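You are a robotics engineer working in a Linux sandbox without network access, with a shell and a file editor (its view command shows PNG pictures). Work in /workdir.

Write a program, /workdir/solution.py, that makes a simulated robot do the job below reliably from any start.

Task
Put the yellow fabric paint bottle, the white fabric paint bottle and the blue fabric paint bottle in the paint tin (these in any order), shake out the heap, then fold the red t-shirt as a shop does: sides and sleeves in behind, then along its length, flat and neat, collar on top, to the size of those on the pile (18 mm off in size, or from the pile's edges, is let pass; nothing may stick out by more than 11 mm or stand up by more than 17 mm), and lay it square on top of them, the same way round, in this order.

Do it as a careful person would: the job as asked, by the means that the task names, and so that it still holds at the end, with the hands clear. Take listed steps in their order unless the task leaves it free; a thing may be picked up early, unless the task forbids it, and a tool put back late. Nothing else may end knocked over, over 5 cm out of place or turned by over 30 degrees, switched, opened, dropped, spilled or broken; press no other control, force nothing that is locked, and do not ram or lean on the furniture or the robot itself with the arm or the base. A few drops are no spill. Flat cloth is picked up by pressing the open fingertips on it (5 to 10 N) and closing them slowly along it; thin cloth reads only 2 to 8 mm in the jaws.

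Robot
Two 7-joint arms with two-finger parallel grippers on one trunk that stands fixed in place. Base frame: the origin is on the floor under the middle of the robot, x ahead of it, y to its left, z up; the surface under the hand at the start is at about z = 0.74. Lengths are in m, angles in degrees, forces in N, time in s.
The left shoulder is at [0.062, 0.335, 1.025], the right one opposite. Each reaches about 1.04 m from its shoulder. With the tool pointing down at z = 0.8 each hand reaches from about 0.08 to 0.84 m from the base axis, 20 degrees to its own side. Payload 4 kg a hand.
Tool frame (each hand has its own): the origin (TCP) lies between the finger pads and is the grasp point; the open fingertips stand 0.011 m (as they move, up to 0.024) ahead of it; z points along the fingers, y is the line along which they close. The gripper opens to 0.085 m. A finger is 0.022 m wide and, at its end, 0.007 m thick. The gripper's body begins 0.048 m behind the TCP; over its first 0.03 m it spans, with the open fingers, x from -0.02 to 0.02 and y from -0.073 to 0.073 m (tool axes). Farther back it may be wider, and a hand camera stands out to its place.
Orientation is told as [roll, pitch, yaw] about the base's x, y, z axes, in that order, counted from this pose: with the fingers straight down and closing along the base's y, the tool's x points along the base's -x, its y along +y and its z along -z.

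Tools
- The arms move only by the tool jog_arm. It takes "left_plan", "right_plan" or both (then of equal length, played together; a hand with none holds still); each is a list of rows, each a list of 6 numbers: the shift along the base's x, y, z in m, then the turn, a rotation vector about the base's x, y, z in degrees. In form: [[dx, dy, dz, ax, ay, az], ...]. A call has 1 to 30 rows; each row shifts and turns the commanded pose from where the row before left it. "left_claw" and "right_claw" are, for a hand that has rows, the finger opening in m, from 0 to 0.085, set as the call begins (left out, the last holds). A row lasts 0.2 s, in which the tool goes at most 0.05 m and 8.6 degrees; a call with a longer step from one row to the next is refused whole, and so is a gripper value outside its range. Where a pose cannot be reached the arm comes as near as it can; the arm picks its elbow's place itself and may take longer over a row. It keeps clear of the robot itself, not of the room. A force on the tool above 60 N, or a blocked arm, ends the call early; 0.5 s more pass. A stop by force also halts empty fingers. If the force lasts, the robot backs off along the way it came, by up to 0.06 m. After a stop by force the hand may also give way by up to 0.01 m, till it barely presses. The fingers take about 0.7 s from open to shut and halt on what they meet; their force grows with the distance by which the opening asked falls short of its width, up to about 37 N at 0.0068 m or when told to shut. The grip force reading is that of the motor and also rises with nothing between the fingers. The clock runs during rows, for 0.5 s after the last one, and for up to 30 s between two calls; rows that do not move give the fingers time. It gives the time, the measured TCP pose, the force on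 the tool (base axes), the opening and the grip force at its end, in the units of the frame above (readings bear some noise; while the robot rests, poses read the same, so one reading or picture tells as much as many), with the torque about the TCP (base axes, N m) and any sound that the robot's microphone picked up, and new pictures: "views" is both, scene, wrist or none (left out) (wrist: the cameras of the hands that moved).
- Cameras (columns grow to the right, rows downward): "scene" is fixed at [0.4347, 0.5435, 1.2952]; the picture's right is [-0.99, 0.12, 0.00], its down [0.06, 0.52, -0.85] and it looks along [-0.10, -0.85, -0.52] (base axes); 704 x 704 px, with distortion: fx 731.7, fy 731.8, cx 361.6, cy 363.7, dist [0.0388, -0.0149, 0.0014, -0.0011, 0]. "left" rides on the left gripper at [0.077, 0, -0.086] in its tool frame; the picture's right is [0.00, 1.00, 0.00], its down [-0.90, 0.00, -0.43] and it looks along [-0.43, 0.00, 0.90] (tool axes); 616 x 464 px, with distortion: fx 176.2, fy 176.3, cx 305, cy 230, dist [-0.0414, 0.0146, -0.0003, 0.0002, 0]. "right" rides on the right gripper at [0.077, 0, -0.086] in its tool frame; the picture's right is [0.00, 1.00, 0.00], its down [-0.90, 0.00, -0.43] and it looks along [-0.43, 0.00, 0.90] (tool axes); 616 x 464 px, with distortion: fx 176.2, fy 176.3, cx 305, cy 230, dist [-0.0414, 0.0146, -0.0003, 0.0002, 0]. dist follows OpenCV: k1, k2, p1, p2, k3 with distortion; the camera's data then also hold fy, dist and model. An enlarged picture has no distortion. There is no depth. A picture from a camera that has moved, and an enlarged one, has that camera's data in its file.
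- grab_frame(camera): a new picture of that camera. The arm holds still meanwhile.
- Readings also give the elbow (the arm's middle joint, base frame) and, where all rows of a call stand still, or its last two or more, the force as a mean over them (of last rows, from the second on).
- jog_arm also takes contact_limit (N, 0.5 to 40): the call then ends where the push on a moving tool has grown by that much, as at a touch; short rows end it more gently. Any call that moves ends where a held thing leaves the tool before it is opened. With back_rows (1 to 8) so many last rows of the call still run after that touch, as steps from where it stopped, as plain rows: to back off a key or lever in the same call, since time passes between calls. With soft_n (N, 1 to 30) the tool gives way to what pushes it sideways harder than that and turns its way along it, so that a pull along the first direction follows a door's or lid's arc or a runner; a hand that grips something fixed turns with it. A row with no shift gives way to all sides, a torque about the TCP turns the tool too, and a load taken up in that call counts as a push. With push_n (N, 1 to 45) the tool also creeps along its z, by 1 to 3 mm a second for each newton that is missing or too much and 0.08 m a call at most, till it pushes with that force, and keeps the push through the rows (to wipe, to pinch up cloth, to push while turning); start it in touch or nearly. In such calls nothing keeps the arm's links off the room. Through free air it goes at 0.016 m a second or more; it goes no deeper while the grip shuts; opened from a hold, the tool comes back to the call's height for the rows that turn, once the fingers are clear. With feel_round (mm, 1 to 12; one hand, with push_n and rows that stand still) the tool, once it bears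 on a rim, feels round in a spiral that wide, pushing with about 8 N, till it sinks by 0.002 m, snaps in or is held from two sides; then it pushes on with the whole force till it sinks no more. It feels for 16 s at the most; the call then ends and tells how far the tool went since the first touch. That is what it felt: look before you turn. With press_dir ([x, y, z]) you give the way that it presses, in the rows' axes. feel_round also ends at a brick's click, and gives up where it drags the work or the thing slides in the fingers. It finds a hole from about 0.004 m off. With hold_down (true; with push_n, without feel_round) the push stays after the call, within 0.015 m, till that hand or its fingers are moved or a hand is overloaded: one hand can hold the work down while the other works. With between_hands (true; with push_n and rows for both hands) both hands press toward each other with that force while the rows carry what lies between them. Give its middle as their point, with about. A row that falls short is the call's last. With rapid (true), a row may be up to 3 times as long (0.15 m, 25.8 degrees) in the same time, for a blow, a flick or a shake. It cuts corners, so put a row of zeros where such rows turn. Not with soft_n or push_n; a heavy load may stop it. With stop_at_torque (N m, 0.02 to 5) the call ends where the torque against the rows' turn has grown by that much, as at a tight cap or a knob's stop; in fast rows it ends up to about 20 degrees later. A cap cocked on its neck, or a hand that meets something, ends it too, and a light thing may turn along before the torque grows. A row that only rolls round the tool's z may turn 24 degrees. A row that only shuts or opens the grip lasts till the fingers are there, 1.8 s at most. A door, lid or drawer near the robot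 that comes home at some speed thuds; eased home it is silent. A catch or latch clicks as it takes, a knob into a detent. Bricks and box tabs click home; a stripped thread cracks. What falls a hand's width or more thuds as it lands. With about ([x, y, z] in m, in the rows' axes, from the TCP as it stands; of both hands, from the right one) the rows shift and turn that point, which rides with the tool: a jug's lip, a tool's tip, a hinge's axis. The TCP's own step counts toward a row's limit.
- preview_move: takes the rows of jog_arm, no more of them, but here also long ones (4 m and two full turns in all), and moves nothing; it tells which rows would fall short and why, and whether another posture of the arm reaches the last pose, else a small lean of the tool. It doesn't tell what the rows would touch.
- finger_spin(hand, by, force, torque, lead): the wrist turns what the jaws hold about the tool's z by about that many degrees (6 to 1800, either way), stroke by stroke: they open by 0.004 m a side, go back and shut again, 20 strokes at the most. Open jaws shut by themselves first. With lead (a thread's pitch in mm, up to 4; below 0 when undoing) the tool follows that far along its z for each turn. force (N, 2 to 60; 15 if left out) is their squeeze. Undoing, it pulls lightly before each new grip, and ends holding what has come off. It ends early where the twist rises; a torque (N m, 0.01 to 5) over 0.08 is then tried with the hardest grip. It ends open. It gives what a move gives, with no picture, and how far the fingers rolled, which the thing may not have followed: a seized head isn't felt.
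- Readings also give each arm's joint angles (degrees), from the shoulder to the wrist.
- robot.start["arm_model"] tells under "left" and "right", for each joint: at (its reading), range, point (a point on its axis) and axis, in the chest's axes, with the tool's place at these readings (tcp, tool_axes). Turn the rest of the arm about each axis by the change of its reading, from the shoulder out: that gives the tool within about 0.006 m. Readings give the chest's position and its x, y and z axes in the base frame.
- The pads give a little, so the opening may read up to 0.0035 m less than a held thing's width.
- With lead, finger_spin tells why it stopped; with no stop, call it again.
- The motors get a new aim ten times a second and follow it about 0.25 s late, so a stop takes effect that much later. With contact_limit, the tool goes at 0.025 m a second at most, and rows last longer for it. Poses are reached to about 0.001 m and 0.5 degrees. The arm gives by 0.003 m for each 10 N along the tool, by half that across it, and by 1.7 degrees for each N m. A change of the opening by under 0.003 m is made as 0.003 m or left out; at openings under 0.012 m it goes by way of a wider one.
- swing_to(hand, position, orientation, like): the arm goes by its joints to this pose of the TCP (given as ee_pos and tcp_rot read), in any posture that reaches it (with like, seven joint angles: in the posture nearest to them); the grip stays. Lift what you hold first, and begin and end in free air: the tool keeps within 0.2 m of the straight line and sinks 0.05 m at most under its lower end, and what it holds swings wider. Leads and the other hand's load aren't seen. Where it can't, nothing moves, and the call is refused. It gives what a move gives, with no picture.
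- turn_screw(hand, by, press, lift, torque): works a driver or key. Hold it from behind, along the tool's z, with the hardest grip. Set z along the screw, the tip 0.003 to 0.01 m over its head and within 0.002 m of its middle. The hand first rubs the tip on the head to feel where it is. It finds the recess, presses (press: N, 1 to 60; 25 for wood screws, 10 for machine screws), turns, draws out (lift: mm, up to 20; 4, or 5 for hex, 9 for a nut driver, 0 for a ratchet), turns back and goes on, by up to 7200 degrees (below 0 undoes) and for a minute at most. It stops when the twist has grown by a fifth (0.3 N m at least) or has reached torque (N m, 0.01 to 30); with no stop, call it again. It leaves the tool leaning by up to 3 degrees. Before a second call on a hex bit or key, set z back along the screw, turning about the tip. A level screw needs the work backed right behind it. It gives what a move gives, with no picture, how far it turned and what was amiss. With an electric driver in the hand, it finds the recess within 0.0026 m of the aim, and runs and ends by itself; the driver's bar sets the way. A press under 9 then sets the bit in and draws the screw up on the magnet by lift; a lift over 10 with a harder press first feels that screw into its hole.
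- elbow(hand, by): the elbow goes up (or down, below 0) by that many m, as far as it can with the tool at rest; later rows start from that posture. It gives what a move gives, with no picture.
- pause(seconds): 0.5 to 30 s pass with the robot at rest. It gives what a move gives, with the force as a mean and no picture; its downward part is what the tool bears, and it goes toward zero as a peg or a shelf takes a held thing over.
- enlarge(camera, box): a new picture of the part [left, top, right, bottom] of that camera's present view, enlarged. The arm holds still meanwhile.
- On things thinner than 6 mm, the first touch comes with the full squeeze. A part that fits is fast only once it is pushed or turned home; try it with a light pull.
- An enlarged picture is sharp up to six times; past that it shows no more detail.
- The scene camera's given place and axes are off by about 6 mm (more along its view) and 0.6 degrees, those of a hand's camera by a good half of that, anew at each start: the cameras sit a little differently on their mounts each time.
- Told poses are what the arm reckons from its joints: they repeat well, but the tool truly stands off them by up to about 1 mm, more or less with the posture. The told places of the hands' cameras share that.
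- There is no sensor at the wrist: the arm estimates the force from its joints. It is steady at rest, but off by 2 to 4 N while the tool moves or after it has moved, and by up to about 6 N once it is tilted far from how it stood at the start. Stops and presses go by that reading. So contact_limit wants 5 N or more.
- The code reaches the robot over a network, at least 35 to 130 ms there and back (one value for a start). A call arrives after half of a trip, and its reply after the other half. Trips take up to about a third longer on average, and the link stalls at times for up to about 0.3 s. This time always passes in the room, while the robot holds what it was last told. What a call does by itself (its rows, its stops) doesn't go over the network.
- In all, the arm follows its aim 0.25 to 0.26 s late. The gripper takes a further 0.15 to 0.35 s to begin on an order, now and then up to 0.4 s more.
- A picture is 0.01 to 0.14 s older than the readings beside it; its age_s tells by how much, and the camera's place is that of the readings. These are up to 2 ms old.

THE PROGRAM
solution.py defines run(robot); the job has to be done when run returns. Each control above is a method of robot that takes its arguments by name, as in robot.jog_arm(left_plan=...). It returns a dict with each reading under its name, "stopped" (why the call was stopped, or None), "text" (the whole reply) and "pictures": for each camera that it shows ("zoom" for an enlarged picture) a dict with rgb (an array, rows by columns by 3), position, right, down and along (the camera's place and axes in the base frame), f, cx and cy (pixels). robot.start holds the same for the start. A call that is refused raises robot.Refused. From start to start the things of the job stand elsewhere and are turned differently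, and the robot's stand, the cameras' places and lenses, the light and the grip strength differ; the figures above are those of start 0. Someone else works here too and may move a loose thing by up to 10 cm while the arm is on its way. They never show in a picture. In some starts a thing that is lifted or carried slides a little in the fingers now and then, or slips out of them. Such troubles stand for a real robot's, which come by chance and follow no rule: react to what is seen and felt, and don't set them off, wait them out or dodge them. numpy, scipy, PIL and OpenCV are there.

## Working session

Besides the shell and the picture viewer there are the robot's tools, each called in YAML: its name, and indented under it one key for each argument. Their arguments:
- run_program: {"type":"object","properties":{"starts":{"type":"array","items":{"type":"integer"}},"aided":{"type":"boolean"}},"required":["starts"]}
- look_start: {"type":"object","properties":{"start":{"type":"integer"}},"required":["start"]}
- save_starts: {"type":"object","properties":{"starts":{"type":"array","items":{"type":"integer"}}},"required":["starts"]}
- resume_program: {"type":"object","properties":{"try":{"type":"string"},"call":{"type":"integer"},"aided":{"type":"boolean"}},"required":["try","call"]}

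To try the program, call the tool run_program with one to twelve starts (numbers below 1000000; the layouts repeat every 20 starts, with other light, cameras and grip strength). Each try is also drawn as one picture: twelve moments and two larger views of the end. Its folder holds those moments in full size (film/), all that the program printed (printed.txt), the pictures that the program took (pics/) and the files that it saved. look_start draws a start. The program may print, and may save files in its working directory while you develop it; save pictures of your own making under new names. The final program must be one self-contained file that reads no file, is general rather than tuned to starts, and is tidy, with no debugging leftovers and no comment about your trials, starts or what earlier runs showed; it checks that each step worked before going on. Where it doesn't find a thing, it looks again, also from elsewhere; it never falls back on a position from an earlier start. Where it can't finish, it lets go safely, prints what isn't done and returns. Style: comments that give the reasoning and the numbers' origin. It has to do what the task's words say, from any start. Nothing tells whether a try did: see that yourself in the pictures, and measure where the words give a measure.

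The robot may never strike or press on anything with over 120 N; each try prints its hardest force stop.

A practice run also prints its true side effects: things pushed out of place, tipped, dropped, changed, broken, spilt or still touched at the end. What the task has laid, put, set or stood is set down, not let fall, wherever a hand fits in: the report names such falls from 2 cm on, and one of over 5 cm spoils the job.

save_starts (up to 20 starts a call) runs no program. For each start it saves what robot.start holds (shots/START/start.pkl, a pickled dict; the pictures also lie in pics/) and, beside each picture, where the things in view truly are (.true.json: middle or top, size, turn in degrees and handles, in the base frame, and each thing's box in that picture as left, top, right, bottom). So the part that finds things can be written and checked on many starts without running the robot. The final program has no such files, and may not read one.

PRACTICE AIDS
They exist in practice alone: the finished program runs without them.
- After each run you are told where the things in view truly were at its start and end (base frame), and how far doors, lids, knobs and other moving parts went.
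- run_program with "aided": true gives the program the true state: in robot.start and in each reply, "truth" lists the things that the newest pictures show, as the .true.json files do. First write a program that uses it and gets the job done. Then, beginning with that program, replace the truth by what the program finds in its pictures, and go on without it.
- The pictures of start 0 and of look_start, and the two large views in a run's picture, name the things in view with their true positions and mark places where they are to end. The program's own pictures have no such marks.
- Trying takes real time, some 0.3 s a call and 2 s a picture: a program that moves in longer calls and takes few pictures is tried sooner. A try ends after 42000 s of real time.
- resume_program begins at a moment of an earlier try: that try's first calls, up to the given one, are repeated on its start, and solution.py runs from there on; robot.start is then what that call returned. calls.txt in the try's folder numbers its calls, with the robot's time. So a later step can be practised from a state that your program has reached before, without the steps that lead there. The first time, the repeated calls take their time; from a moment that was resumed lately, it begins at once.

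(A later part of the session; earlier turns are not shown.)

```bash
cd /workdir; cat src/e_table.py
```

```text
# ---------------------------------------------------------------- looking about

PARK = {"left": stop((0.50, 0.20), 1.0, -15), "right": stop((0.48, -0.33), 1.15, 0, (5, 0))}
POSTURE = {"left": [20, 22, 0, 84, 0, 75, 0], "right": [0, 12, 0, 70, 0, 95, 0]}      # elbows up
CAMERA_OUT = 0.077                 # the hand's camera stands this far beside the fingers


class Stuck(Exception):
    """The job cannot go on."""


class Slipped(Exception):
    """The fingers missed or lost what they were to hold, or a move was stopped."""


def park(arms):
    """Both hands open and high up: the left one aside, the right one's camera over the mat."""
    left, right = arms.here("left"), arms.here("right")
    left[:2] += np.clip(-0.22 - left[1], 0, 0.1) * unit([-0.2, 1])       # first out from under the right arm
    left[2], right[2] = max(left[2], 0.88), max(right[2], 0.92)
    arms.move({"left": [left, PARK["left"]], "right": [right, PARK["right"]]}, step=0.09,
              claws=dict.fromkeys(BOTH, 0.085), rest=1)
    for hand in BOTH:
        joints = arms.state[hand + "_joint angles"]
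        if abs(joints[2]) > 35 or joints[5] < 10:                         # the elbow has wandered sideways
            arms.swing(hand, PARK[hand], POSTURE[hand])


def look_down(arms, hand, xy, z, half, yaw=0.0):
    """A picture from straight above a place, with the fingertips at that height."""
    arms.move({hand: [stop(xy - CAMERA_OUT * way(yaw), z, yaw)]}, rest=1)
    return arms.look(hand, xy, half, 0.77)


def search(arms, hand, lookouts, z, half, find):
    """Look down on one place after another till `find` makes something of the picture."""
    for xy in lookouts:
        found = find(look_down(arms, hand, np.array(xy), z, half))
        if found is not None:
            return found
    return None


def calibrate(arms):
    """Find how the right camera sits on its mount, from three views of the mat."""
    pictures = []
    for yaw in (-85, 85, 0):
        arms.move({"right": [PARK["right"] + [0, 0, 0, yaw, 0, 0]]}, step=0.09, rest=2)
        pictures.append(arms.look("right", (0.56, -0.34), 0.36, TABLE))
    arms.mount["right"] = mount_error(pictures)
    note("mount", arms.mount["right"].round(4))  #D


# ---------------------------------------------------------------- the bottles

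BOTTLE_LOOKOUTS = [(0.46, 0.0), (0.46, 0.12), (0.5, -0.2), (0.66, 0.0)]
BOTTLE_GRIP = 0.026                # 4 mm under the bottle's width squeezes it with about 22 N
BOTTLE_LOW, BOTTLE_HIGH = TABLE + 0.026, TABLE + 0.125     # at its shoulder; its foot above the others


def holds_bottle(arms):
    return arms.width("left") > BOTTLE_GRIP + 0.002


def locate_bottle(arms, colour):
    def find(picture):
        tin = find_tin(picture)
        bottle = find_bottle(picture, colour, tin)[0]
        return tin and bottle and (tin, bottle)
    return search(arms, "left", BOTTLE_LOOKOUTS, 1.0, 0.24, find)


def across_tin(tin):
    """The hand's heading at which the jaws close across the tin, where there is room for them."""
    return wrapped(tin.axis + 90, 180) - 90


def take_bottle(arms, place, z, yaw, lean=(0, 0)):
    """Come down along the fingers, grip, and lift."""
    low = stop(place, z, yaw, lean)
    back = np.r_[-arms.pose("left", low)[1][:, 2], 0, 0, 0]
    arms.move({"left": [low + 0.08 * back]}, claws={"left": 0.06})
    if arms.move({"left": [low]}, contact_limit=8):
        arms.grip({"left": BOTTLE_GRIP})
    if not arms.move({"left": [stop(place, BOTTLE_HIGH, yaw, lean)]}, step=0.03) or not holds_bottle(arms):
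        raise Slipped


def carry_bottle(arms, point):
    if not arms.move({"left": [point]}, step=0.03, rest=1) or not holds_bottle(arms):
        raise Slipped


def leave_bottle(arms, low):
    """Lower the bottle till it stands, open and rise. It may hang up to 2 cm lower than it was taken."""
    carry_bottle(arms, low + [0, 0, 0.045, 0, 0, 0])
    arms.move({"left": [low]}, contact_limit=6)
    if arms.here("left")[2] > low[2] + 0.027:                   # that is the tin's rim or another bottle
        carry_bottle(arms, stop(low, BOTTLE_HIGH, low[3], low[4:]))
        return False
    arms.grip({"left": 0.046})
    back = np.r_[-arms.measured("left")[1][:, 2], 0, 0, 0]
    arms.move({"left": [arms.here("left") + 0.06 * back, stop(low, BOTTLE_HIGH, low[3])]})
    return True


def turn_bottle(arms, bottle, axis):
    """Turn a lying bottle where it lies."""
    turn = wrapped(axis - bottle.axis)
    yaw = arms.jaws_across("left", bottle.origin, bottle.axis + 90, [(bottle.origin, turn)])
    take_bottle(arms, bottle.origin, TABLE + 0.008, yaw)
    leave_bottle(arms, stop(bottle.origin, TABLE + 0.004, yaw + turn))


def stand_bottle(arms, bottle):
    """Take a lying bottle with the fingers leaning 55 degrees to its foot, and tip them back by 90."""
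    yaw = wrapped(bottle.axis + 180)
    take_bottle(arms, bottle.origin + 0.02 * way(yaw), TABLE + 0.009, yaw, 55 * way(yaw))
    carry_bottle(arms, stop(bottle.origin, BOTTLE_HIGH, yaw, -35 * way(yaw)))
    leave_bottle(arms, stop(bottle.origin, TABLE + 0.003, yaw, -35 * way(yaw)))


def move_bottle(arms, colour, place, tin, slot):
    """One go at a bottle. It is looked at anew right before it is taken, and so is the tin."""
    yaw = across_tin(tin)
    bottle, length = find_bottle(look_down(arms, "left", place, BOTTLE_HIGH, 0.13, yaw), colour, tin)
    note("bottle", colour, bottle and (bottle.origin.round(3), round(bottle.axis)), round(length, 3))  #D
    if bottle is None or np.linalg.norm(bottle.origin - place) > 0.025:
        return
    if length > 0.05:                                           # a standing one is 0.03 across
        bottle = find_bottle(arms.look("left", place, 0.13, 0.77), colour, tin, TABLE + 0.018)[0] or bottle
        to_shoulder = arms.bearing("left", place) + 180
        if abs(wrapped(bottle.axis - to_shoulder)) > 35:
            return turn_bottle(arms, bottle, to_shoulder)
        return stand_bottle(arms, bottle)
    arms.move({"left": [stop(bottle.origin, BOTTLE_LOW + 0.08, yaw)]}, claws={"left": 0.06}, rest=1)
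    again = find_bottle(arms.look("left", bottle.origin, 0.1, 0.77), colour, tin)[0]
    note("again", again and again.origin.round(3))  #D
    if again is None or np.linalg.norm(again.origin - bottle.origin) > 0.015:
        return
    take_bottle(arms, bottle.origin, BOTTLE_LOW, yaw)
    for _ in range(4):
        carry_bottle(arms, stop(tin.origin + slot * way(yaw), BOTTLE_HIGH, yaw))
        seen = find_tin(arms.look("left", tin.origin, 0.17, 0.77))
        note("tin", tin.origin.round(3), round(tin.axis), seen and (seen.origin.round(3), round(seen.axis)))  #D
        if seen is None or np.linalg.norm(seen.origin - tin.origin) > 0.012:
            tin = search(arms, "left", BOTTLE_LOOKOUTS, 1.0, 0.24, find_tin) or tin
            yaw = across_tin(tin)
            carry_bottle(arms, stop(tin.origin + slot * way(yaw), BOTTLE_HIGH, yaw))
        if leave_bottle(arms, stop(tin.origin + slot * way(yaw), BOTTLE_LOW - 0.003, yaw)):
            return
    raise Stuck(f"the {colour} bottle does not go down into the tin")


def bottles_into_tin(arms):
    """Stand the bottles in a row along the tin, 4 cm apart. Gives the colours not seen in it."""
    missing = []
    for colour, slot in (("white", 0.0), ("yellow", -0.04), ("blue", 0.04)):
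        for _ in range(8):
            tin, bottle = locate_bottle(arms, colour) or (None, None)
            note("locate", colour, tin and (tin.origin.round(3), round(tin.axis), bottle.origin.round(3)))  #D
            if tin is None or (abs(tin.spot(bottle.origin)) < TIN_SIZE / 2).all():
                break
            try:
                move_bottle(arms, colour, bottle.origin, tin, slot)
            except Slipped:
                note("SLIPPED")  #D
            arms.move({"left": [arms.here("left", 0.04)]}, claws={"left": 0.085})
        if tin is None or (abs(tin.spot(bottle.origin)) > TIN_SIZE / 2).any():
            missing.append(colour)
    return missing


# ---------------------------------------------------------------- the tray with the pile

ASIDE = Lie((0.39, -0.865), 0)     # at the table's right end, clear of the spread shirt
TRAY_LOOKOUTS = [(0.44, -0.7), (0.46, -0.55), (0.48, -0.82), (0.68, -0.6), (0.68, -0.3)]


def locate_pile(arms, near=None):
    """The top shirt of the pile and the tray under it, both headed to the collar."""
    def find(picture):
        pile = find_pile(picture)
        tray = pile and find_tray(picture, pile)
        return tray and (pile, tray)
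    found = search(arms, "right", [near] * (near is not None) + TRAY_LOOKOUTS, 1.08, 0.27, find)
    if found is None:
        raise Stuck("the pile is not to be seen")
    note("pile", *[(lie.origin.round(4), round(lie.axis, 1)) for lie in found])  #D
    return found


def slide_tray(arms, route):
    """Slide the tray through a list of lies by the rim at the collar end, where the pile leaves most room."""
    def rim(x, y, axis):
        return stop([x, y] + (TRAY_SIZE[0] / 2 - 0.002) * way(axis), TABLE + 0.007, axis + 90)
    lies = np.array([[*lie.origin, wrapped(lie.axis + 80) - 80] for lie in route])
    first = rim(*lies[0])
    arms.move({"right": [first + [0, 0, 0.15, 0, 0, 0], first + [0, 0, 0.015, 0, 0, 0]]}, claws={"right": 0.026})
    if arms.move({"right": [first]}, contact_limit=8) and arms.grip({"right": 0}) and arms.width("right") > 0.002:
        arms.move({"right": [rim(*lie) for a, b in zip(lies, lies[1:])
                             for lie in np.linspace(a, b, int(abs(a[2] - b[2]) / 10) + 2)[1:]]}, step=0.04)
    arms.grip({"right": 0.022})
    arms.move({"right": [arms.here("right", 0.13)]})


def near_enough(lie, goal, distance=0.015):
    return np.linalg.norm(lie.origin - goal.origin) < distance and abs(wrapped(lie.axis - goal.axis)) < 5


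def bring_tray(arms, tray, route):
    """Slide the tray along the route, and on from wherever it stays behind. Gives the pile and the tray."""
    for _ in range(4):
        nearest = np.argmin([np.linalg.norm(lie.origin - tray.origin) + 0.002 * abs(wrapped(lie.axis - tray.axis))
                             for lie in route])
        slide_tray(arms, [tray] + route[nearest:])
        pile, tray = locate_pile(arms, route[-1].origin)
        if near_enough(tray, route[-1]):
            return pile, tray
    raise Stuck("the tray does not slide to its place")
```

```bash
cd /workdir; cat src/f_cloth.py
```

```text
# ---------------------------------------------------------------- handling cloth

SIDE = {"left": 1, "right": -1}
# Where the shirt is folded: the middle of its hem and its heading. Both arms reach all of it there.
WORK = Lie((0.285, -0.39), 15)


def survey(arms):
    """The shirt as the parked right hand sees it."""
    for middle, half in (((0.565, -0.34), 0.37), ((0.6, -0.4), 0.6)):
        shirt = Shirt(top_view(arms.look("right", middle, half, TABLE), TABLE + 0.005))
        if shirt.area > 0.015:                                  # a tight heap covers 0.028
            return shirt

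    def find(picture):
        shirt = Shirt(top_view(picture, TABLE + 0.005))
        return shirt if shirt.area > 0.015 else None
    shirt = search(arms, "right", TRAY_LOOKOUTS, 1.08, 0.4, find)
    if shirt is None:
        raise Stuck("the red shirt is not to be seen")
    return shirt


def pinch(arms, grips, opening, leans=None, height=TABLE):
    """Press the open fingertips on the cloth with 7 N and close them. `grips` has (place, yaw) by hand."""
    paths = {}
    for hand, (place, yaw) in grips.items():
        lean = arms.level_lean(hand, place, yaw, (leans or {}).get(hand, 0))
        z = height + 0.004 + 0.011 * np.sin(np.radians(np.linalg.norm(lean)))       # half a finger's width
        paths[hand] = [stop(place, level, yaw, lean) for level in (height + 0.13, z + 0.05, z)]
    arms.move(paths, claws=dict.fromkeys(grips, opening))
    arms.jog({hand: [STILL] * 3 for hand in grips}, push_n=7)
    arms.grip(dict.fromkeys(grips, 0), push_n=7)
    check_held(arms, grips)


def check_held(arms, hands):
    if min(arms.width(hand) for hand in hands) < 0.0008:        # empty jaws read 0, cloth 1.5 mm or more
        raise Slipped


def carry(arms, paths, holding=None, **options):
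    if not arms.move(paths, **options):
        raise Slipped
    check_held(arms, holding or paths)


def release(arms, hands, opening=0.04):
    """Open just so far that the fingers stay on the cloth they held, and draw them out lengthwise."""
    arms.grip(dict.fromkeys(hands, opening))
    arms.move({hand: [arms.here(hand, 0.015) - np.r_[0.03 * arms.measured(hand)[1][:, 2], 0, 0, 0]]
               for hand in hands})


def let_go(arms):
    """Bring down whatever cloth a hand still holds, open both hands and park them."""
    for hand in BOTH:
        point = arms.here(hand)
        if 0.0008 < arms.width(hand) < 0.015 and point[2] > TABLE + 0.1:
            other = BOTH[hand == "left"]
            paths = {hand: [stop((0.52, -0.33 + 0.1 * SIDE[hand]), TABLE + 0.08, point[3])]}
            paths[other] = [stop((0.52, -0.33 + 0.25 * SIDE[other]), TABLE + 0.15, arms.here(other)[3])]
            arms.move(paths)
    release(arms, BOTH, 0.06)
    park(arms)


def shake(arms, hands, depth):
    if not arms.jog({hand: [[0, 0, -depth, 0, 0, 0], STILL, [0, 0, depth, 0, 0, 0], STILL] for hand in hands},
                    rapid=True):
        raise Slipped


class Hold:
    """Both hands on the cloth, moved like the ends of a bar."""

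    def __init__(self, arms, longest=1.0):
        self.arms, self.first = arms, {hand: arms.here(hand) for hand in BOTH}
        bar = self.first["left"] - self.first["right"]
        self.middle, self.line = (self.first["left"] + self.first["right"])[:2] / 2, heading(bar)
        self.span = min(np.linalg.norm(bar[:3]), longest)

    def at(self, middle, height, line, lean=(0, 0)):
        return {hand: stop(middle + SIDE[hand] * self.span / 2 * way(line), TABLE + height,
                           self.first[hand][3] + wrapped(line - self.line), lean) for hand in BOTH}

    def follow(self, *stops, **options):
        carry(self.arms, {hand: [both[hand] for both in stops] for hand in BOTH}, **options)

    def shake_out(self, middle, height, line):
        """Lift the shirt clear of the table, and shake it once."""
        self.follow(self.at(self.middle, 0.14, self.line),
                    self.at((self.middle + middle) / 2, 0.8 * height, (self.line + line) / 2),
                    self.at(middle, height, line), step=0.07, rest=1)
        shake(self.arms, BOTH, 0.06)


# ---------------------------------------------------------------- shaking out

def lay_away(hold, frame):
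    """Lay the hanging shirt down away from the robot, the hands ending at the frame's origin.

    It hangs 0.34 long between the cuffs; 6 cm of dragging turn its lower end out behind.
    """
    line = frame.axis + 90
    hold.shake_out(frame.place([-0.40, 0]), 0.42, line)
    hold.follow(*(hold.at(frame.place([v, 0]), height, line)
                  for v, height in ((-0.39, 0.34), (-0.29, 0.30), (-0.04, 0.05), (0, 0.014))))
    release(hold.arms, BOTH)


def lay_by_hem(hold):
    """Lay the shirt down towards the robot, collar first. It hangs 0.46 long from the hem's corners."""
    line, lean = WORK.axis + 90, 10 * way(WORK.axis)
    shift, drift = V.get("shift", 0), V.get("drift", 0)
    if V.get("low") and WORK.spot(hold.middle)[0] > 0.12 and abs(hold.line - line) < 25:
        end = WORK.place([0.015, 0])
        hold.follow(*(hold.at(hold.middle + share * (end - hold.middle), height, hold.line if share < 0.5 else line, lean * (share > 0.9))
                      for share, height in ((0.1, 0.08), (0.8, 0.2), (0.95, 0.08), (1, 0.012))))
        return release(hold.arms, BOTH)
    hold.shake_out(WORK.place([0.56, drift - shift]), 0.53, line)
    hold.follow(*(hold.at(WORK.place([v, u - shift]), height, line, lean * (height < 0.1))
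                  for v, u, height in ((0.555, drift, 0.47), (0.43, 0.3 * drift, 0.40), (0.37, 0, 0.33), (0.10, 0, 0.05),
                                       (0.05, 0, 0.022), (0.018, 0, 0.014))))
    release(hold.arms, BOTH)


def trail(arms):
    """Hang the shirt from the right hand, and draw it over the table so that its lowest end trails."""
    yaw, high = arms.here("right")[3], np.array([0.68, -0.05])
    carry(arms, {"right": [arms.here("right", 0.15), stop(high, 1.39, yaw)],
                 "left": [arms.here("left"), stop((0.5, 0.3), 1.05, -15)]}, ["right"], step=0.08, rest=1)
    shake(arms, ["right"], 0.08)
    carry(arms, {"right": [stop(high, 1.30, yaw), stop((0.55, -0.62), 0.84, yaw)],
                 "left": [arms.here("left"), stop((0.60, -0.05), 0.98, -35, (12, -10))]}, ["right"])
    shirt, held = Shirt(top_view(arms.look("left", (0.65, -0.18), 0.25, TABLE), TABLE + 0.005)), arms.here("right")
    if shirt.area < 0.003:
        raise Slipped
    far = shirt.outline[np.linalg.norm(shirt.outline - held[:2], axis=1).argmax()]
    tail = shirt.tip(far, unit(far - held[:2]), 0.05, 0.04)
    note("tail", tail.round(3), np.linalg.norm(np.r_[tail, TABLE] - held[:3]).round(3))  #D
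    return tail, np.linalg.norm(np.r_[tail, TABLE] - held[:3])


def hang(arms, place, across, least=1):
    """Whatever hangs lowest is a cuff or a hem corner. So hang the shirt from there in turn, till two
    such ends are in the hands; they lie over 0.42 apart. Then shake it out between them."""
    for count in range(1, 4):
        pinch(arms, {"right": (place, grip_yaw(arms, "right", place, across))}, 0.05)
        place, span = trail(arms)
        if span > 0.42 and count >= least or count == 3:
            break
        arms.move({"right": [arms.here("right", -0.06)], "left": [PARK["left"]]})
        release(arms, ["right"], 0.06)
        across = 0
    pinch(arms, {"left": (place, arms.bearing("left", place))}, 0.05)
    lay_away(Hold(arms, 0.52), Lie((0.68, -0.39), 0))


def grip_yaw(arms, hand, place, across, turn=0):
    """Jaws closing along `across`; but far out, where the hand must lean, across its way from the shoulder."""
    bearing = arms.bearing(hand, place)
    if arms.reach(hand, place) > 0.70 and abs(wrapped(across + 90 - bearing, 180)) > 35:
        return bearing
    return arms.jaws_across(hand, place, across, [(WORK.place([0.25, 0.15 * SIDE[hand]]), turn)])


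def within_reach(arms, places):
    """Leaning by 35 degrees a hand reaches 0.9 on the table; the arms must not cross."""
    return (5 < heading(places["left"] - places["right"]) < 165
            and all(arms.reach(hand, place) < 0.9 for hand, place in places.items()))


def take_both(arms, places, across, opening):
    turn = wrapped(WORK.axis + 90 - heading(places["left"] - places["right"]))
    pinch(arms, {hand: (place, grip_yaw(arms, hand, place, across, turn)) for hand, place in places.items()}, opening)


def take_hem(arms, lie, corners):
    inwards = unit(corners["right"] - corners["left"])
    take_both(arms, {hand: corner + 0.012 * way(lie.axis) + 0.016 * SIDE[hand] * inwards
                     for hand, corner in corners.items()}, lie.axis, 0.04)
    lay_by_hem(Hold(arms))


def take_cuffs(arms, _, cuffs):
    pinch(arms, {hand: (cuff, arms.bearing(hand, cuff)) for hand, cuff in cuffs.items()}, 0.045)
    lay_away(Hold(arms, 0.52), Lie(WORK.place([0.56, -0.04]), WORK.axis) if V.get("low") else Lie((0.68, -0.39), 0))


def neighbouring_ends(arms, shirt):
    """Of a shirt lying as a triangle: its apex and the nearer end of its long side, by hand."""
    outline = shirt.outline[::2]
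    first, second = np.unravel_index(np.linalg.norm(outline[:, None] - outline, axis=2).argmax(), (len(outline),) * 2)
    apex = outline[abs((outline - outline[first]) @ turned(unit(outline[second] - outline[first]), 90)).argmax()]
    for end in sorted(outline[[first, second]], key=lambda end: np.linalg.norm(end - apex)):
        pair = [shirt.tip(point, unit(point - shirt.points.mean(0)), 0.03, 0.035) for point in (apex, end)]
        for places in (dict(zip(BOTH, pair)), dict(zip(BOTH, pair[::-1]))):
            if np.linalg.norm(end - apex) > 0.24 and within_reach(arms, places):
                return places
    return None


def spread_further(arms, shirt, done):
    """Do the move that opens this shirt most, and give its name.

    Laid down by the hem it is flat; laid down by the cuffs its hem is free. It comes to lie face
    down only if the right hand holds the wearer's right side, so else it is hung from that cuff.
    """
    left_side = -1 if shirt.shows_print() else 1
    sides = [left_side] if shirt.shows_print() or shirt.area > 0.12 else [1, -1]      # the print may be covered
    for name, free, find, take in (("hem", shirt.hem_is_free() and done[-3:] != ["hem"] * 3, shirt.hem_corner, take_hem),
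                                   ("cuffs", shirt.yoke_is_free() and done[-2:] != ["cuffs"] * 2, shirt.cuff, take_cuffs)):
        if not free:
            continue
        for side in sides:
            places = {hand: find(side * SIDE[hand]) for hand in BOTH}
            if within_reach(arms, places):
                note("OP", name, places)  #D
                take(arms, shirt.lie, places)
                return name
        note("OP right cuff")  #D
        hang(arms, shirt.cuff(-left_side), shirt.lie.axis)
        return "hang"
    places = neighbouring_ends(arms, shirt) if shirt.area > 0.06 and done[-1:] != ["ends"] else None
    if places:
        note("OP ends", places)  #D
        take_both(arms, places, heading(places["left"] - places["right"]) + 90, 0.045)
        lay_by_hem(Hold(arms, 0.36))
        return "ends"
    middle = shirt.points.mean(0)
    far = shirt.outline[np.linalg.norm(shirt.outline - middle, axis=1).argmax()]
    note("OP heap")  #D
    hang(arms, shirt.tip(far, unit(far - middle), 0.05, 0.04), heading(far - middle) + 90, 1 if shirt.area > 0.06 else 2)
    return "hang"


def spread(arms):
    """Shake the shirt out till it lies flat, face down, with its hem at the robot."""
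    done = []
    for _ in range(14):
        shirt = survey(arms).match()
        describe("STATE", shirt)  #D
        if done[-1:] == ["hem"] and shirt.lies_flat():
            return shirt
        if overtime(): raise Stuck("overtime")  #D
        try:
            done.append(spread_further(arms, shirt, done))
            park(arms)
        except Slipped:
            note("SLIPPED")  #D
            done.append("slip")
            let_go(arms)
    raise Stuck("the shirt does not come to lie flat")
```

```bash
cd /workdir; cat src/g_fold.py; cat dev/dbg.py dev/w6.py dev/x1.py
```

```text
# ---------------------------------------------------------------- folding

HALF_WIDTH = 0.104                 # the pile is 0.215 wide, and the strip widens a little when it is doubled
GATHER = 0.016                     # closing the jaws draws the whole shirt this far towards them


def fold_over(arms, ends, leans):
    """Carry the pinched edge over to its place in an arch just under a half circle, and let go."""
    paths = {}
    for hand, end in ends.items():
        first = arms.here(hand)
        span, low = np.linalg.norm(end - first[:2]), TABLE + 0.014
        paths[hand] = [stop(first[:2] + share * (end - first[:2]), low + rise * span, first[3],
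                            first[4:] + tilt * np.asarray(leans[hand]))
                       for share, rise, tilt in ((0.15, 0.2, 0), (0.5, 0.42, 0.5), (0.85, 0.19, 1), (1, 0.01, 1))]
    carry(arms, paths, step=0.035)
    release(arms, list(ends), 0.03)
    park(arms)


def sleeve_spot(shirt, side):
    """A spot just inside the sleeve's end, be that its cuff or a crease."""
    reach = sides(shirt.outline, shirt.lie, [0.337])[int(side < 0), 0]
    return np.array([0.337, side * min(abs(reach) - 0.014, 0.253)])


def hem_spot(shirt, side):
    return shirt.lie.spot(shirt.hem_corner(side)) + [0.022, -0.01 * side]


def across_grip(arms, hand, lie, spot):
    return lie.place(spot), arms.jaws_across(hand, lie.place(spot), lie.axis + 90)


def mirrored(spot, crease):
    return np.array([spot[0], 2 * crease - spot[1]])


def refit(arms, lie, tag):
    shirt = survey(arms).match([lie])
    describe(tag, shirt)  #D
    return shirt


def fold_left_side(arms, shirt):
    """Both hands fold the left side in. A drag to the left first unrolls a tucked right sleeve."""
    lie, spots = shirt.lie, {"left": sleeve_spot(shirt, 1), "right": hem_spot(shirt, 1)}
    note("left spots", spots)  #D
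    pinch(arms, {hand: across_grip(arms, hand, lie, spot) for hand, spot in spots.items()}, 0.035)
    if WORK.spot(lie.place([0.2, 0]))[1] < -0.05:
        turn, lie = WORK.axis - lie.axis, Lie(WORK.place([0, -GATHER]), WORK.axis)
        carry(arms, {hand: [arms.here(hand, 0.025), stop(lie.place(spot), TABLE + 0.025, arms.here(hand)[3] + turn)]
                     for hand, spot in spots.items()}, step=0.03)
    fold_over(arms, {hand: lie.place(mirrored(spot, HALF_WIDTH + GATHER)) for hand, spot in spots.items()},
              {"left": (0, 0), "right": 35 * way(lie.axis + 90)})
    return refit(arms, Lie(lie.place([0, GATHER]), lie.axis), "LEFT")


def fold_right_side(arms, shirt):
    """The right hand folds sleeve and hem corner one after the other; the left one does not reach there."""
    first = sides(shirt.outline, shirt.lie, [0.15, 0.25, 0.35])[0].mean()
    crease = -np.clip(2 * HALF_WIDTH - first, 0.09, 0.12) - GATHER
    for find, lean in ((sleeve_spot, 35), (hem_spot, 26))[::V.get("order", 1)]:
        lie, spot = shirt.lie, find(shirt, -1)
        note("right spot", spot, crease)  #D
        pinch(arms, {"right": across_grip(arms, "right", lie, spot)}, 0.035)
        fold_over(arms, {"right": lie.place(mirrored(spot, crease))}, {"right": -lean * way(lie.axis + 90)})
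        shirt = refit(arms, lie, "RIGHT")
    return shirt


def reach_along(shirt, lie, u, bound, width=0.005):
    """How far the outline goes along a lie's axis, at `u` beside it."""
    spots = lie.spot(shirt.outline)
    return bound(spots[abs(spots[:, 1] - u) < width, 0], default=np.nan)


def fold_lengthwise(arms, shirt):
    """Take the shoulders and lay the collar on the hem, which is looked at again on the way."""
    along = np.arange(0.05, 0.42, 0.03)
    slope, offset = np.polyfit(along, sides(shirt.outline, shirt.lie, along).mean(0), 1)
    lie = Lie(shirt.lie.place([0, offset]), shirt.lie.axis + np.degrees(slope))
    neck, edges = reach_along(shirt, lie, 0, max, 0.09), sides(shirt.outline, lie, [0.40])[:, 0]
    opening, inset = V.get("cw", 0.06), V.get("ci", 0.02)
    spots = {}
    for hand, edge in zip(BOTH, edges):
        u = edge - 0.022 * SIDE[hand]
        spots[hand] = np.array([reach_along(shirt, lie, u, max) - inset, u])
    note("STRIP", lie.origin.round(3), round(lie.axis, 1), sides(shirt.outline, lie, along).round(3).tolist(), neck, spots)  #D
    pinch(arms, {hand: (lie.place(spot), lie.axis - 90) for hand, spot in spots.items()}, opening,
          {"left": 28, "right": -10})
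    first = {hand: arms.here(hand) for hand in BOTH}
    leans = {"left": turned([4, -26], lie.axis), "right": turned([15, 14], lie.axis)}
    rise = V.get("rise", 0.15)
    carry(arms, {hand: [stop(lie.place(spot - [back, 0]), TABLE + height, first[hand][3],
                             first[hand][4:] + tilt * (leans[hand] - first[hand][4:]))
                        for back, height, tilt in ((0.015, 0.7 * rise, 0), (0.08, rise, 0.3), (0.27, rise, 1))]
                 for hand, spot in spots.items()}, step=0.04, rest=1)
    under = Shirt(top_view(arms.look("right", lie.place([0.04, 0]), 0.15, TABLE), TABLE + 0.005))
    beside = np.linspace(-0.08, 0.08, 9)
    hem = np.array([reach_along(under, lie, u, min) for u in beside])
    if (abs(hem - 0.02) < 0.04).all():
        slope, offset = np.polyfit(beside, hem, 1)
        lie = Lie(lie.place([offset, 0]), lie.axis - np.clip(np.degrees(slope), -4, 4) * V.get("turn", 0.5))
    note("HEM", hem.round(3), sides(under.outline, lie, [0.02, 0.05, 0.08]).round(3).tolist())  #D
    ends = {hand: np.array([neck - spot[0] + V.get("short", 0.003), spot[1] + 0.004 * SIDE[hand]]) for hand, spot in spots.items()}
    carry(arms, {hand: [stop(lie.place(end + [ahead, 0]), TABLE + height, first[hand][3], leans[hand])
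                        for ahead, height in ((0.07, 0.8 * rise), (0.02, 0.047), (0, 0.022))]
                 for hand, end in ends.items()}, step=0.035)
    release(arms, BOTH, 0.03)
    park(arms)
    return lie


def look_at_packet(arms, lie, height):
    """The folded shirt from straight above, and the rectangle round it."""
    packet = Shirt(top_view(look_down(arms, "right", lie.origin, 1.08, 0.19), height))
    if packet.area < 0.03:
        raise Slipped
    return (packet, *squared_box(packet.outline, lie.axis))


# ---------------------------------------------------------------- onto the pile

def dock_route(box, size):
    """The tray's way round the far side of the folded shirt, to lie before its fold, turned to match.

    Turning, the tray sweeps a circle of 0.21, so it turns at the right, clear of the shirt.
    """
    dock = Lie(box.place([size[0] / 2 + 0.035 + TRAY_SIZE[0] / 2, 0]), box.axis + 180)
    return [ASIDE, Lie((0.42, -0.79), 0), Lie((0.48, -0.75), -120), Lie((0.59, -0.73), -120), Lie((0.707, -0.525), -120),
            Lie((0.79, -0.38), -120), Lie(dock.place([-0.05, 0]), dock.axis), dock]


def drag_onto_pile(arms, packet, box, pile):
    """Draw the folded shirt up onto the pile by its fold, low enough for the flaps to stay tucked in."""
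    goal = Lie(pile.origin, pile.axis + 180)
    opening, ramp = V.get("tw", 0.04), V.get("ramp", 0.07)
    edges = sides(packet.outline, box, [0.08])[:, 0]
    spots = {}
    for hand, edge in zip(BOTH, edges):
        u = edge - 0.025 * SIDE[hand]
        spots[hand] = np.array([reach_along(packet, box, u, max) - opening / 2 + 0.008, u])
    note("drag spots", spots)  #D
    pinch(arms, {hand: (box.place(spot), box.axis - 90) for hand, spot in spots.items()}, opening,
          {"left": 20, "right": -10}, TABLE + 0.002)
    paths = {}
    for hand, spot in spots.items():
        first, end = arms.here(hand), goal.place(spot - [V.get("back", 0.015), 0])
        paths[hand] = [stop(first[:2] + share * (end - first[:2]), z, first[3] + share * wrapped(goal.axis - box.axis),
                            first[4:])
                       for share, z in ((0, 0.78), (0.1, 0.825), (0.45, PILE_TOP + ramp), (0.7, PILE_TOP + ramp),
                                        (0.95, 0.815), (1, PILE_TOP + 0.012))]
    carry(arms, paths, step=0.03)
    release(arms, BOTH, 0.035)
    park(arms)
    return goal


def do_shirt(arms):
    home = locate_pile(arms)[1]
    pile, tray = bring_tray(arms, home, [ASIDE])
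    park(arms)
    calibrate(arms)
    shirt = spread(arms)
    stereo(arms, "flat", shirt.lie.place([0.3, 0]), 0.27)  #D
    shirt = fold_right_side(arms, fold_left_side(arms, shirt))
    stereo(arms, "strip", shirt.lie.place([0.24, 0]), 0.27)  #D
    lie = fold_lengthwise(arms, shirt)
    packet, box, size = look_at_packet(arms, Lie(lie.place([0.115, 0]), lie.axis), TABLE + 0.015)
    note("PACKET", box.origin.round(3), round(box.axis, 1), size.round(3))  #D
    stereo(arms, "packet", box.origin, 0.17)  #D
    if abs(box.axis - WORK.axis) > 12 or size.max() > 0.3:
        raise Stuck("the fold went wrong")
    pile, tray = bring_tray(arms, locate_pile(arms, tray.origin)[1], dock_route(box, size))
    packet, box, size = look_at_packet(arms, box, TABLE + 0.015)
    goal = drag_onto_pile(arms, packet, box, pile)
    packet, box, size = look_at_packet(arms, goal, PILE_TOP + 0.015)
    spots = goal.spot(packet.outline)
    note("LAID", goal.spot(box.origin).round(3), round(box.axis - goal.axis, 1), size.round(3), spots.min(0).round(3), spots.max(0).round(3))  #D
    stereo(arms, "laid", goal.origin, 0.19)  #D
    tray = find_tray(look_down(arms, "right", tray.origin, 1.08, 0.27), tray) or tray
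    slide_tray(arms, [tray, Lie((0.56, -0.5), tray.axis), Lie((0.47, -0.66), home.axis), home])
    stereo(arms, "home", home.origin, 0.19)  #D
    park(arms)


def job(robot):
    arms = Arms(robot)
    for hand in BOTH:
        arms.swing(hand, PARK[hand], POSTURE[hand])
    missing = bottles_into_tin(arms)
    note("missing", missing)  #D
    park(arms)
    do_shirt(arms)


import os,time,traceback
V={}; SPY=[None]
def note(*a): SPY[0].say(*a)
def overtime(): return time.time()-SPY[0].t0>V.get('cap',6000)
def describe(tag,s):
    note(tag,'%.3f'%s.area,s.lie.origin.round(3),round(s.lie.axis,1),'HEM'*bool(s.hem_is_free()),'YOKE'*bool(s.yoke_is_free()),'UP'*bool(s.shows_print()),'FLAT'*bool(s.lies_flat()),*['%.2f'%s.shows(p,0.014) for p in(BOTTOM,SIDES,YOKE)],
         sides(s.outline,s.lie,[0.03,0.12,0.22,0.32,0.40]).round(3).tolist())
def stereo(arms,tag,xy,half):
    z=1.08 if half<0.2 else 1.15
    for d in(-0.04,0.04):
        arms.move({'right':[stop(xy+[-0.077,d],z,0)]},step=0.09); arms.look('right',xy,half,0.77)
    note('STEREO',tag)
    if half>0.2: park(arms)
class Spy:
    """Logs every call with the true shirt."""
    def __init__(s,robot):
        s.r=robot; s.start=robot.start; s.Refused=robot.Refused; s.t0=time.time(); s.f=open('log.txt','a'); s.n=0; s.T={}; s.sh=None; s.last=robot.start; s.pic=0; SPY[0]=s; s.note(robot.start)
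    def say(s,*a): print(*[str(x).replace('np.float64','').replace('array','') for x in a],file=s.f,flush=True)
    def note(s,o):
        for t in o.get('truth') or []:
            if 'centre' in t and t['name'] in('paint tin','shirt tray','folded green t-shirt'):
                k=(t['centre'][:2],t['yaw'])
                if s.T.get(t['name'])!=k: s.T[t['name']]=k; s.say('      true',t['name'],*k)
            if t['name']=='red t-shirt':
                k=(t['own_corners'],t['neck'],t['lies_open'],t['top_z'])
                if k!=s.sh: s.sh=k; s.say('      shirt',*k)
    def __getattr__(s,name):
        def call(**kw):
            if name=='jog_arm' and V.get('views',1):
                hs=[h for h in BOTH if h+'_plan' in kw]; held=any(0.0008<s.last[h+'_width']<0.012 for h in hs); claw=[kw[h+'_claw'] for h in hs if h+'_claw' in kw]
                if 'push_n' in kw: kw['views']='wrist'
                elif held: kw['views']='wrist' if claw else 'scene'
            o=getattr(s.r,name)(**kw); s.n+=1
            if name in('enlarge','grab_frame'): s.say('%d %s %s'%(s.n,name,kw['camera']))
            else:
                s.last=o; hs=[h for h in BOTH if h+'_plan' in kw or kw.get('hand')==h] or BOTH
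                s.say('%d %s t=%.1f real=%.0f'%(s.n,name[:5],o['clock'],time.time()-s.t0),{k:v for k,v in kw.items() if k in('push_n','contact_limit','left_claw','right_claw','views')} or '',(o['stopped'] or '')[:110],
                  *[f"| {h[0]} {np.round(o[h+'_ee_pos'],3).tolist()} F{o[h+'_force']} w{o[h+'_width']}" for h in hs],*[l for l in o['text'].split('\n') if (':' not in l and l) or 'reach' in l or 'sound' in l])
            s.note(o); return o
        return call
def run(robot,S=None):
    S=int(os.getcwd().split('start')[-1].split('_')[0]) if S is None else S
    R=Spy(robot); V.clear(); V.update(VARIANTS.get(S,{})); note('VARIANT',V)
    try: (V.get('job') or job)(R)
    except Exception: R.say(traceback.format_exc())
VARIANTS={20:dict(low=1,ramp=0.05),27:dict(shift=0.13,drift=0.10,order=-1,ramp=0.09,tw=0.05),22:dict(order=1,cw=0.05,ci=0.012,ramp=0.13,tw=0.03)}
def topple(arms,colour,yaw):
    tin,b=locate_bottle(arms,colour); p=b.origin
    take_bottle(arms,p,BOTTLE_LOW,yaw); q=np.array(V['drop'])
    arms.move({'left':[stop(q,0.86,yaw,55*way(yaw)),stop(q,0.772,yaw,55*way(yaw))]}); arms.grip({'left':0.07}); arms.move({'left':[arms.here('left',0.12)]},claws={'left':0.085})
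def cheap(R):
    arms=Arms(R)
    for h in BOTH: arms.swing(h,PARK[h],POSTURE[h])
    if 'topple' in V: topple(arms,*V['topple'])
    note('missing',bottles_into_tin(arms)); park(arms)
    home=locate_pile(arms)[1]; pile,tray=bring_tray(arms,home,[ASIDE]); park(arms); calibrate(arms)
    box=Lie(WORK.place([0.19,0]),15)
    pile,tray=bring_tray(arms,locate_pile(arms,tray.origin)[1],dock_route(box,[0.235,0.21]))
    slide_tray(arms,[tray,Lie((0.78,-0.42),tray.axis),Lie((0.66,-0.62),-130),Lie((0.52,-0.72),-120),Lie((0.47,-0.72),home.axis),home]); locate_pile(arms); park(arms)
VARIANTS={s:dict(job=cheap,views=0,**k) for s,k in {20:{},27:{},39:{},33:dict(topple=('blue',-60),drop=(0.70,0.0)),36:dict(topple=('white',-20),drop=(0.68,0.1)),25:dict(topple=('yellow',-110),drop=(0.70,0.05))}.items()}
```

```bash
cd /workdir; cat dev/t6.py dev/mock.py; tail -40 runs/012_start36/log.txt | cut -c1-220
```

```text
import sys,os; sys.path[:0]=['/workdir','/workdir/dev']; os.chdir('/tmp')
from mock import *; import solution as so, cv2
from cam import load
from solution import Lie,WORK,PATTERN
def poly(P):
    m=np.zeros(so.GRID.shape[:2]+(3,),np.uint8); cv2.fillPoly(m,[np.round((np.array(P)-so.ORIGIN)[:,::-1]/so.CELL).astype(np.int32)],(150,50,50)); return m
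def tv(f,flip=False):
    v=TV(load('/workdir/runs/'+f+'_zoom.png'),0.745)
    if flip:  # as if laid away from the robot
        s=so.Shirt(v); q=Lie((0.37+0.08,-0.20-0.247),18).spot(s.outline); return poly(Lie((0.68,-0.39),0).place(q*[-1,1]))
    return v
TV=so.top_view
def go(S,verbose=False,home=Lie((0.42,-0.7),21),D='007_start2/pics/056'):
    open('log.txt','w'); m=Mock(1,verbose); v=so.VARIANTS[S]
    cut=lambda lo,hi,L=WORK:poly(L.place(np.clip(PATTERN,lo,hi)))
    T=poly(Lie(WORK.place([0,-v.get('shift',0)]),15).place(PATTERN)); C=cut([0,-1],[0.36,1],Lie(WORK.place([0.22,-0.04]),15) if v.get('low') else Lie((0.35,-0.39),0)); heap=tv('007_start0/pics/038'); tail=tv('007_start0/pics/045')
    half=cut([0,-1],[1,.105]); strip=cut([0,-.105],[1,.105]); pk=cut([0,-.105],[.235,.105],Lie(WORK.place([0.015,0]),15)); laid=cut([0,-.105],[.235,.105],Lie(WORK.place([0.32,0]),15))
    seq=[heap,tail,tail,tv(D,True),C,T,half,half,strip,pk,pk,pk,laid]+[laid]*4
    so.top_view=lambda *a:seq.pop(0)
    tray=[home]; st=so.slide_tray; ST=getattr(so,'ST',st); so.ST=ST
    def slide(arms,route): ST(arms,route); tray[0]=route[-1]; routes.append(route)
    routes=[]; so.slide_tray=slide; so.find_pile=lambda p:tray[0]; so.find_tray=lambda p,g:tray[0]; so.mount_error=lambda p:np.zeros(6); so.bottles_into_tin=lambda a:[]
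    say=so.Spy.say
    so.run(m,S); print('start',S,v,'t=%.0f'%m.t,'calls',m.n,'issues',m.issues)
    os.system("grep -v '^[0-9]* [a-z]' log.txt | cut -c1-200" if verbose else "grep -A20 Traceback log.txt; grep ^OP log.txt|cut -c1-100"); return routes
if __name__=='__main__':
    R=go(int(sys.argv[1]),True)
    for S in sys.argv[2:]: go(int(S))
    import itertools
    for r in R[1:]:
        L=np.array([[*l.origin,so.wrapped(l.axis+80)-80] for l in r]); P=np.concatenate([np.linspace(a,b,20) for a,b in zip(L,L[1:])])
        pk=WORK.place([[v,u] for v in np.linspace(0.01,.25,10) for u in(-.11,0,.11)]); gi=np.array([[0.87,y] for y in np.linspace(-.88,-.62,8)])
        d=lambda Q:min(np.linalg.norm(np.maximum(abs(Lie(p[:2],p[2]).spot(Q))-so.TRAY_SIZE/2,0),axis=1).min() for p in P)
        C=np.concatenate([Lie(p[:2],p[2]).place(so.TRAY_SIZE/2*[[1,1],[1,-1],[-1,1],[-1,-1]]) for p in P])
        print('packet',d(pk).round(3),'gingham',d(gi).round(3),'board',d(np.array([[0.45,-0.1],[0.54,-0.1],[0.63,-0.1],[0.63,0]])).round(3),C.min(0).round(3),C.max(0).round(3))
"""Kinematic stand-in for the robot: joint limits, capsule clearances, sim-time count."""
import numpy as np,pickle,copy,sys,json,glob
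sys.path.insert(0,'/workdir/dev')
from kin import *
class Refused(Exception): pass
def segd(a,b,c,d):
    t=np.linspace(0,1,12)[:,None]; P=a+(b-a)*t; v=d-c
    s=np.clip((P-c)@v/max(v@v,1e-9),0,1)[:,None]; return np.linalg.norm(P-c-s*v,axis=1).min()
def caps(arm,q):
    t,R,P,A=arm.fk(q); L=lambda *v:t+R@np.array(v)
    return {'col':(P[1]-[0,0,.28],P[1],.055),'upper':(P[1],P[3],.055),'fore':(P[3],P[5],.05),'wrist':(P[5],L(0,0,-.12),.048),
            'grip':(L(0,-.045,-.06),L(0,.045,-.06),.025),'cam':(L(.077,0,-.095),L(.06,0,-.17),.025),'box':(L(-.05,0,-.105),L(-.05,0,-.14),.02),'tip':(L(0,0,-.04),L(0,0,.01),.013)}
class Mock:
    Refused=Refused
    def __init__(s,start=0,verbose=True):
        s.start=pickle.load(open(f'/workdir/shots/{start}/start.pkl','rb')); s.pics=s.start['pictures']
        s.arm={h:Arm(s.start,h) for h in('left','right')}; s.q={h:a.at.copy() for h,a in s.arm.items()}
        s.w={h:.085 for h in s.arm}; s.t=0; s.n=0; s.truth=[]; s.verbose=verbose; s.issues=[]; s.hook=None
    def reply(s,views=None,hands=()):
        o={'stopped':None,'text':'','clock':round(s.t,1),'pictures':{},'truth':s.truth,'chest position':[0,0,1.025]}
        for h,a in s.arm.items():
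            t,R,P,A=a.fk(s.q[h]); o[h+'_ee_pos']=t.round(4).tolist(); o[h+'_tcp_rot']=to_rpy(R).round(1).tolist()
            o[h+'_force']=[0,0,0]; o[h+'_torque']=[0,0,0]; o[h+'_mean force']=[0,0,0]; o[h+'_width']=max(s.w[h],.005); o[h+'_grip_force']=0; o[h+'_joint angles']=np.degrees(s.q[h]).round(1).tolist(); o[h+'_elbow']=P[3].round(3).tolist()
        for c in (['scene'] if views in('both','scene') else [])+(list(hands) if views in('both','wrist') else []): o['pictures'][c]=s.picture(c)
        return o
    def picture(s,c):
        p=dict(s.pics[c])
        if c!='scene':
            t,R=s.arm[c].fk(s.q[c])[:2]; p.update(position=t+R@[.077,0,-.086],right=R[:,1],down=R@[-.903,0,-.43],along=R@[-.43,0,.903])
        return p
    def clearance(s):
        C={h:caps(a,s.q[h]) for h,a in s.arm.items()}; best=(9,'')
        for n,(a,b,r) in C['left'].items():
            for m,(c,d,u) in C['right'].items(): best=min(best,(segd(a,b,c,d)-r-u,f'L{n}-R{m}'))
        for h in C:
            for n,(a,b,r) in C[h].items():
                if n not in('col','tip'):
                    best=min(best,(min(a[2],b[2])-r-.74+.02,h+n+'-table'),(segd(a,b,np.array([0.02,0,.7]),np.array([0.02,0,1.7]))-r-.03,h+n+'-post'),(1.04-max(a[0],b[0])-r,h+n+'-wall'))
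                if n in('wrist','grip','cam'): best=min(best,(segd(a,b,*C[h]['upper'][:2])-r-.055,h+n+'-upper'),(segd(a,b,*C[h]['col'][:2])-r-.055,h+n+'-col'))
        return best
    def jog_arm(s,left_plan=None,right_plan=None,left_claw=None,right_claw=None,views=None,rapid=False,**kw):
        s.n+=1; plans={h:p for h,p in(('left',left_plan),('right',right_plan)) if p is not None}
        N={len(p) for p in plans.values()}; assert len(N)==1 and 1<=max(N)<=30,N; N=max(N)
        k=3 if rapid else 1; assert not(rapid and kw.get('push_n'))
        for h,c in(('left',left_claw),('right',right_claw)):
            if c is not None: assert h in plans and 0<=c<=.085; s.w[h]=c
        cmd={h:list(s.arm[h].fk(s.q[h])[:2]) for h in plans}; worst=(9,''); err=0; vmax=0
        for i in range(N):
            for h,p in plans.items():
                r=np.array(p[i],float); assert np.linalg.norm(r[:3])<=.05*k+1e-9 and np.linalg.norm(r[3:])<=8.6*k+1e-9,r
                q0=s.q[h]
                for _ in range(2*k):
                    cmd[h]=[cmd[h][0]+r[:3]/2/k,Rot.from_rotvec(r[3:]/2/k,degrees=True).as_matrix()@cmd[h][1]]
                    s.q[h],e=s.arm[h].ik(s.q[h],*cmd[h],it=12); err=max(err,e)
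                vmax=max(vmax,np.degrees(abs(s.q[h]-q0)).max()*5)
            worst=min(worst,s.clearance())
            if s.hook: s.hook(s)
        s.t+=N*.2+.6+(1. if N==1 and (left_claw is not None or right_claw is not None) else 0)
        bad=err>.003 or worst[0]<.02
        if bad: s.issues.append((s.n,round(err,3),worst))
        if s.verbose: print(f"{'!!' if bad else '  '}#{s.n} t={s.t:.1f} rows={N} err={err:.3f} v={vmax:.0f} clr={worst[0]:.3f} {worst[1]}",*[h[0]+str(np.degrees(s.q[h]).round().astype(int).tolist()) for h in plans])
        return s.reply(views,plans)
    def swing_to(s,hand,position,orientation,like=None):
        s.q[hand],e=s.arm[hand].ik(np.radians(like) if like is not None else s.q[hand],np.array(position),rpy(*orientation),it=100); s.t+=3; s.n+=1
        if s.verbose: print('  swing',hand,np.degrees(s.q[hand]).round(),round(e,3))
        return s.reply()
    def elbow(s,hand,by):
        a=s.arm[hand]; q=s.q[hand]; p,R=a.fk(q)[:2]
        for _ in range(12):
            g=q.copy(); g[2]*=0.7; q,e=a.ik(g,p,R)
        s.q[hand]=q; s.t+=2; s.n+=1
        if s.verbose: print('  elbow',hand,np.degrees(q).round())
        return s.reply()
    def pause(s,seconds): s.t+=seconds+.6; s.n+=1; return s.reply()
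    def grab_frame(s,camera): s.t+=.1; o=s.reply(); o['pictures'][camera]=s.picture(camera); return o
    def enlarge(s,camera,box): s.t+=.1; o=s.reply(); o['pictures']['zoom']=s.picture(camera); return o
141 jog_a t=237.9 real=649   | l [0.584, 0.034, 0.89] F[-0.2, 0.3, 0.1] w0.03
142 jog_a t=241.0 real=660   | l [0.327, -0.088, 0.888] F[0.9, -0.8, 1.2] w0.03
143 enlarge left
tin [ 0.346 -0.051] 62 None
144 jog_a t=245.1 real=676   | l [0.383, 0.001, 1.023] F[-1.6, -1.8, -0.6] w0.03
145 enlarge left
146 jog_a t=249.1 real=697   | l [0.327, -0.086, 0.888] F[-0.5, -1.5, 2.1] w0.03
147 jog_a t=250.4 real=701   | l [0.328, -0.087, 0.832] F[-1.4, -0.6, 1.9] w0.03
148 jog_a t=252.8 real=710 {'contact_limit': 6}  | l [0.328, -0.086, 0.789] F[-3.3, 0.7, 5.2] w0.03
149 jog_a t=254.7 real=716 {'left_claw': 0.046}  | l [0.328, -0.086, 0.789] F[-2.9, -0.1, 1.0] w0.0456
150 jog_a t=256.0 real=720   | l [0.327, -0.087, 0.888] F[-0.5, -1.0, 0.5] w0.0456
151 jog_a t=257.4 real=723 {'left_claw': 0.085}  | l [0.328, -0.087, 0.927] F[-0.9, -0.8, 2.0] w0.0851
152 jog_a t=261.3 real=731   | l [0.383, 0.0, 1.024] F[-1.4, 0.7, -0.5] w0.0851
153 enlarge left
locate blue (([ 0.346, -0.052]), 62, ([ 0.328, -0.087]))
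missing ['white']
154 jog_a t=263.3 real=738 {'left_claw': 0.085, 'right_claw': 0.085}  | l [0.5, 0.201, 1.024] F[-1.2, -0.7, 2.4] w0.0851 | r [0.478, -0.33, 1.174] F[-1.8, -0.3, 0.9] w0.0851
155 jog_a t=266.1 real=744   | r [0.362, -0.701, 1.103] F[-1.5, 0.5, 0.1] w0.0851
      true folded green t-shirt [0.404, -0.723] -90.0
      true shirt tray [0.407, -0.723] -90.0
156 enlarge right
157 jog_a t=268.0 real=749   | r [0.384, -0.548, 1.104] F[-1.3, -1.6, 0.9] w0.0851
158 enlarge right
159 jog_a t=270.3 real=755   | r [0.402, -0.821, 1.104] F[-3.3, 0.1, 0.5] w0.0851
160 enlarge right
161 jog_a t=273.0 real=762   | r [0.602, -0.599, 1.105] F[-1.4, -0.1, 2.8] w0.0851
162 enlarge right
163 jog_a t=275.6 real=769   | r [0.603, -0.3, 1.104] F[0.3, -0.2, 0.4] w0.0851
164 enlarge right
Traceback (most recent call last):
  File "solution.py", line 1317, in run
    try: (V.get('job') or job)(R)
         ~~~~~~~~~~~~~~~~~~~~~^^^
  File "solution.py", line 1328, in cheap
    home=locate_pile(arms)[1]; pile,tray=bring_tray(arms,home,[ASIDE]); park(arms); calibrate(arms)
         ~~~~~~~~~~~^^^^^^
  File "solution.py", line 786, in locate_pile
    raise Stuck("the pile is not to be seen")
<run_path>.Stuck: the pile is not to be seen
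```

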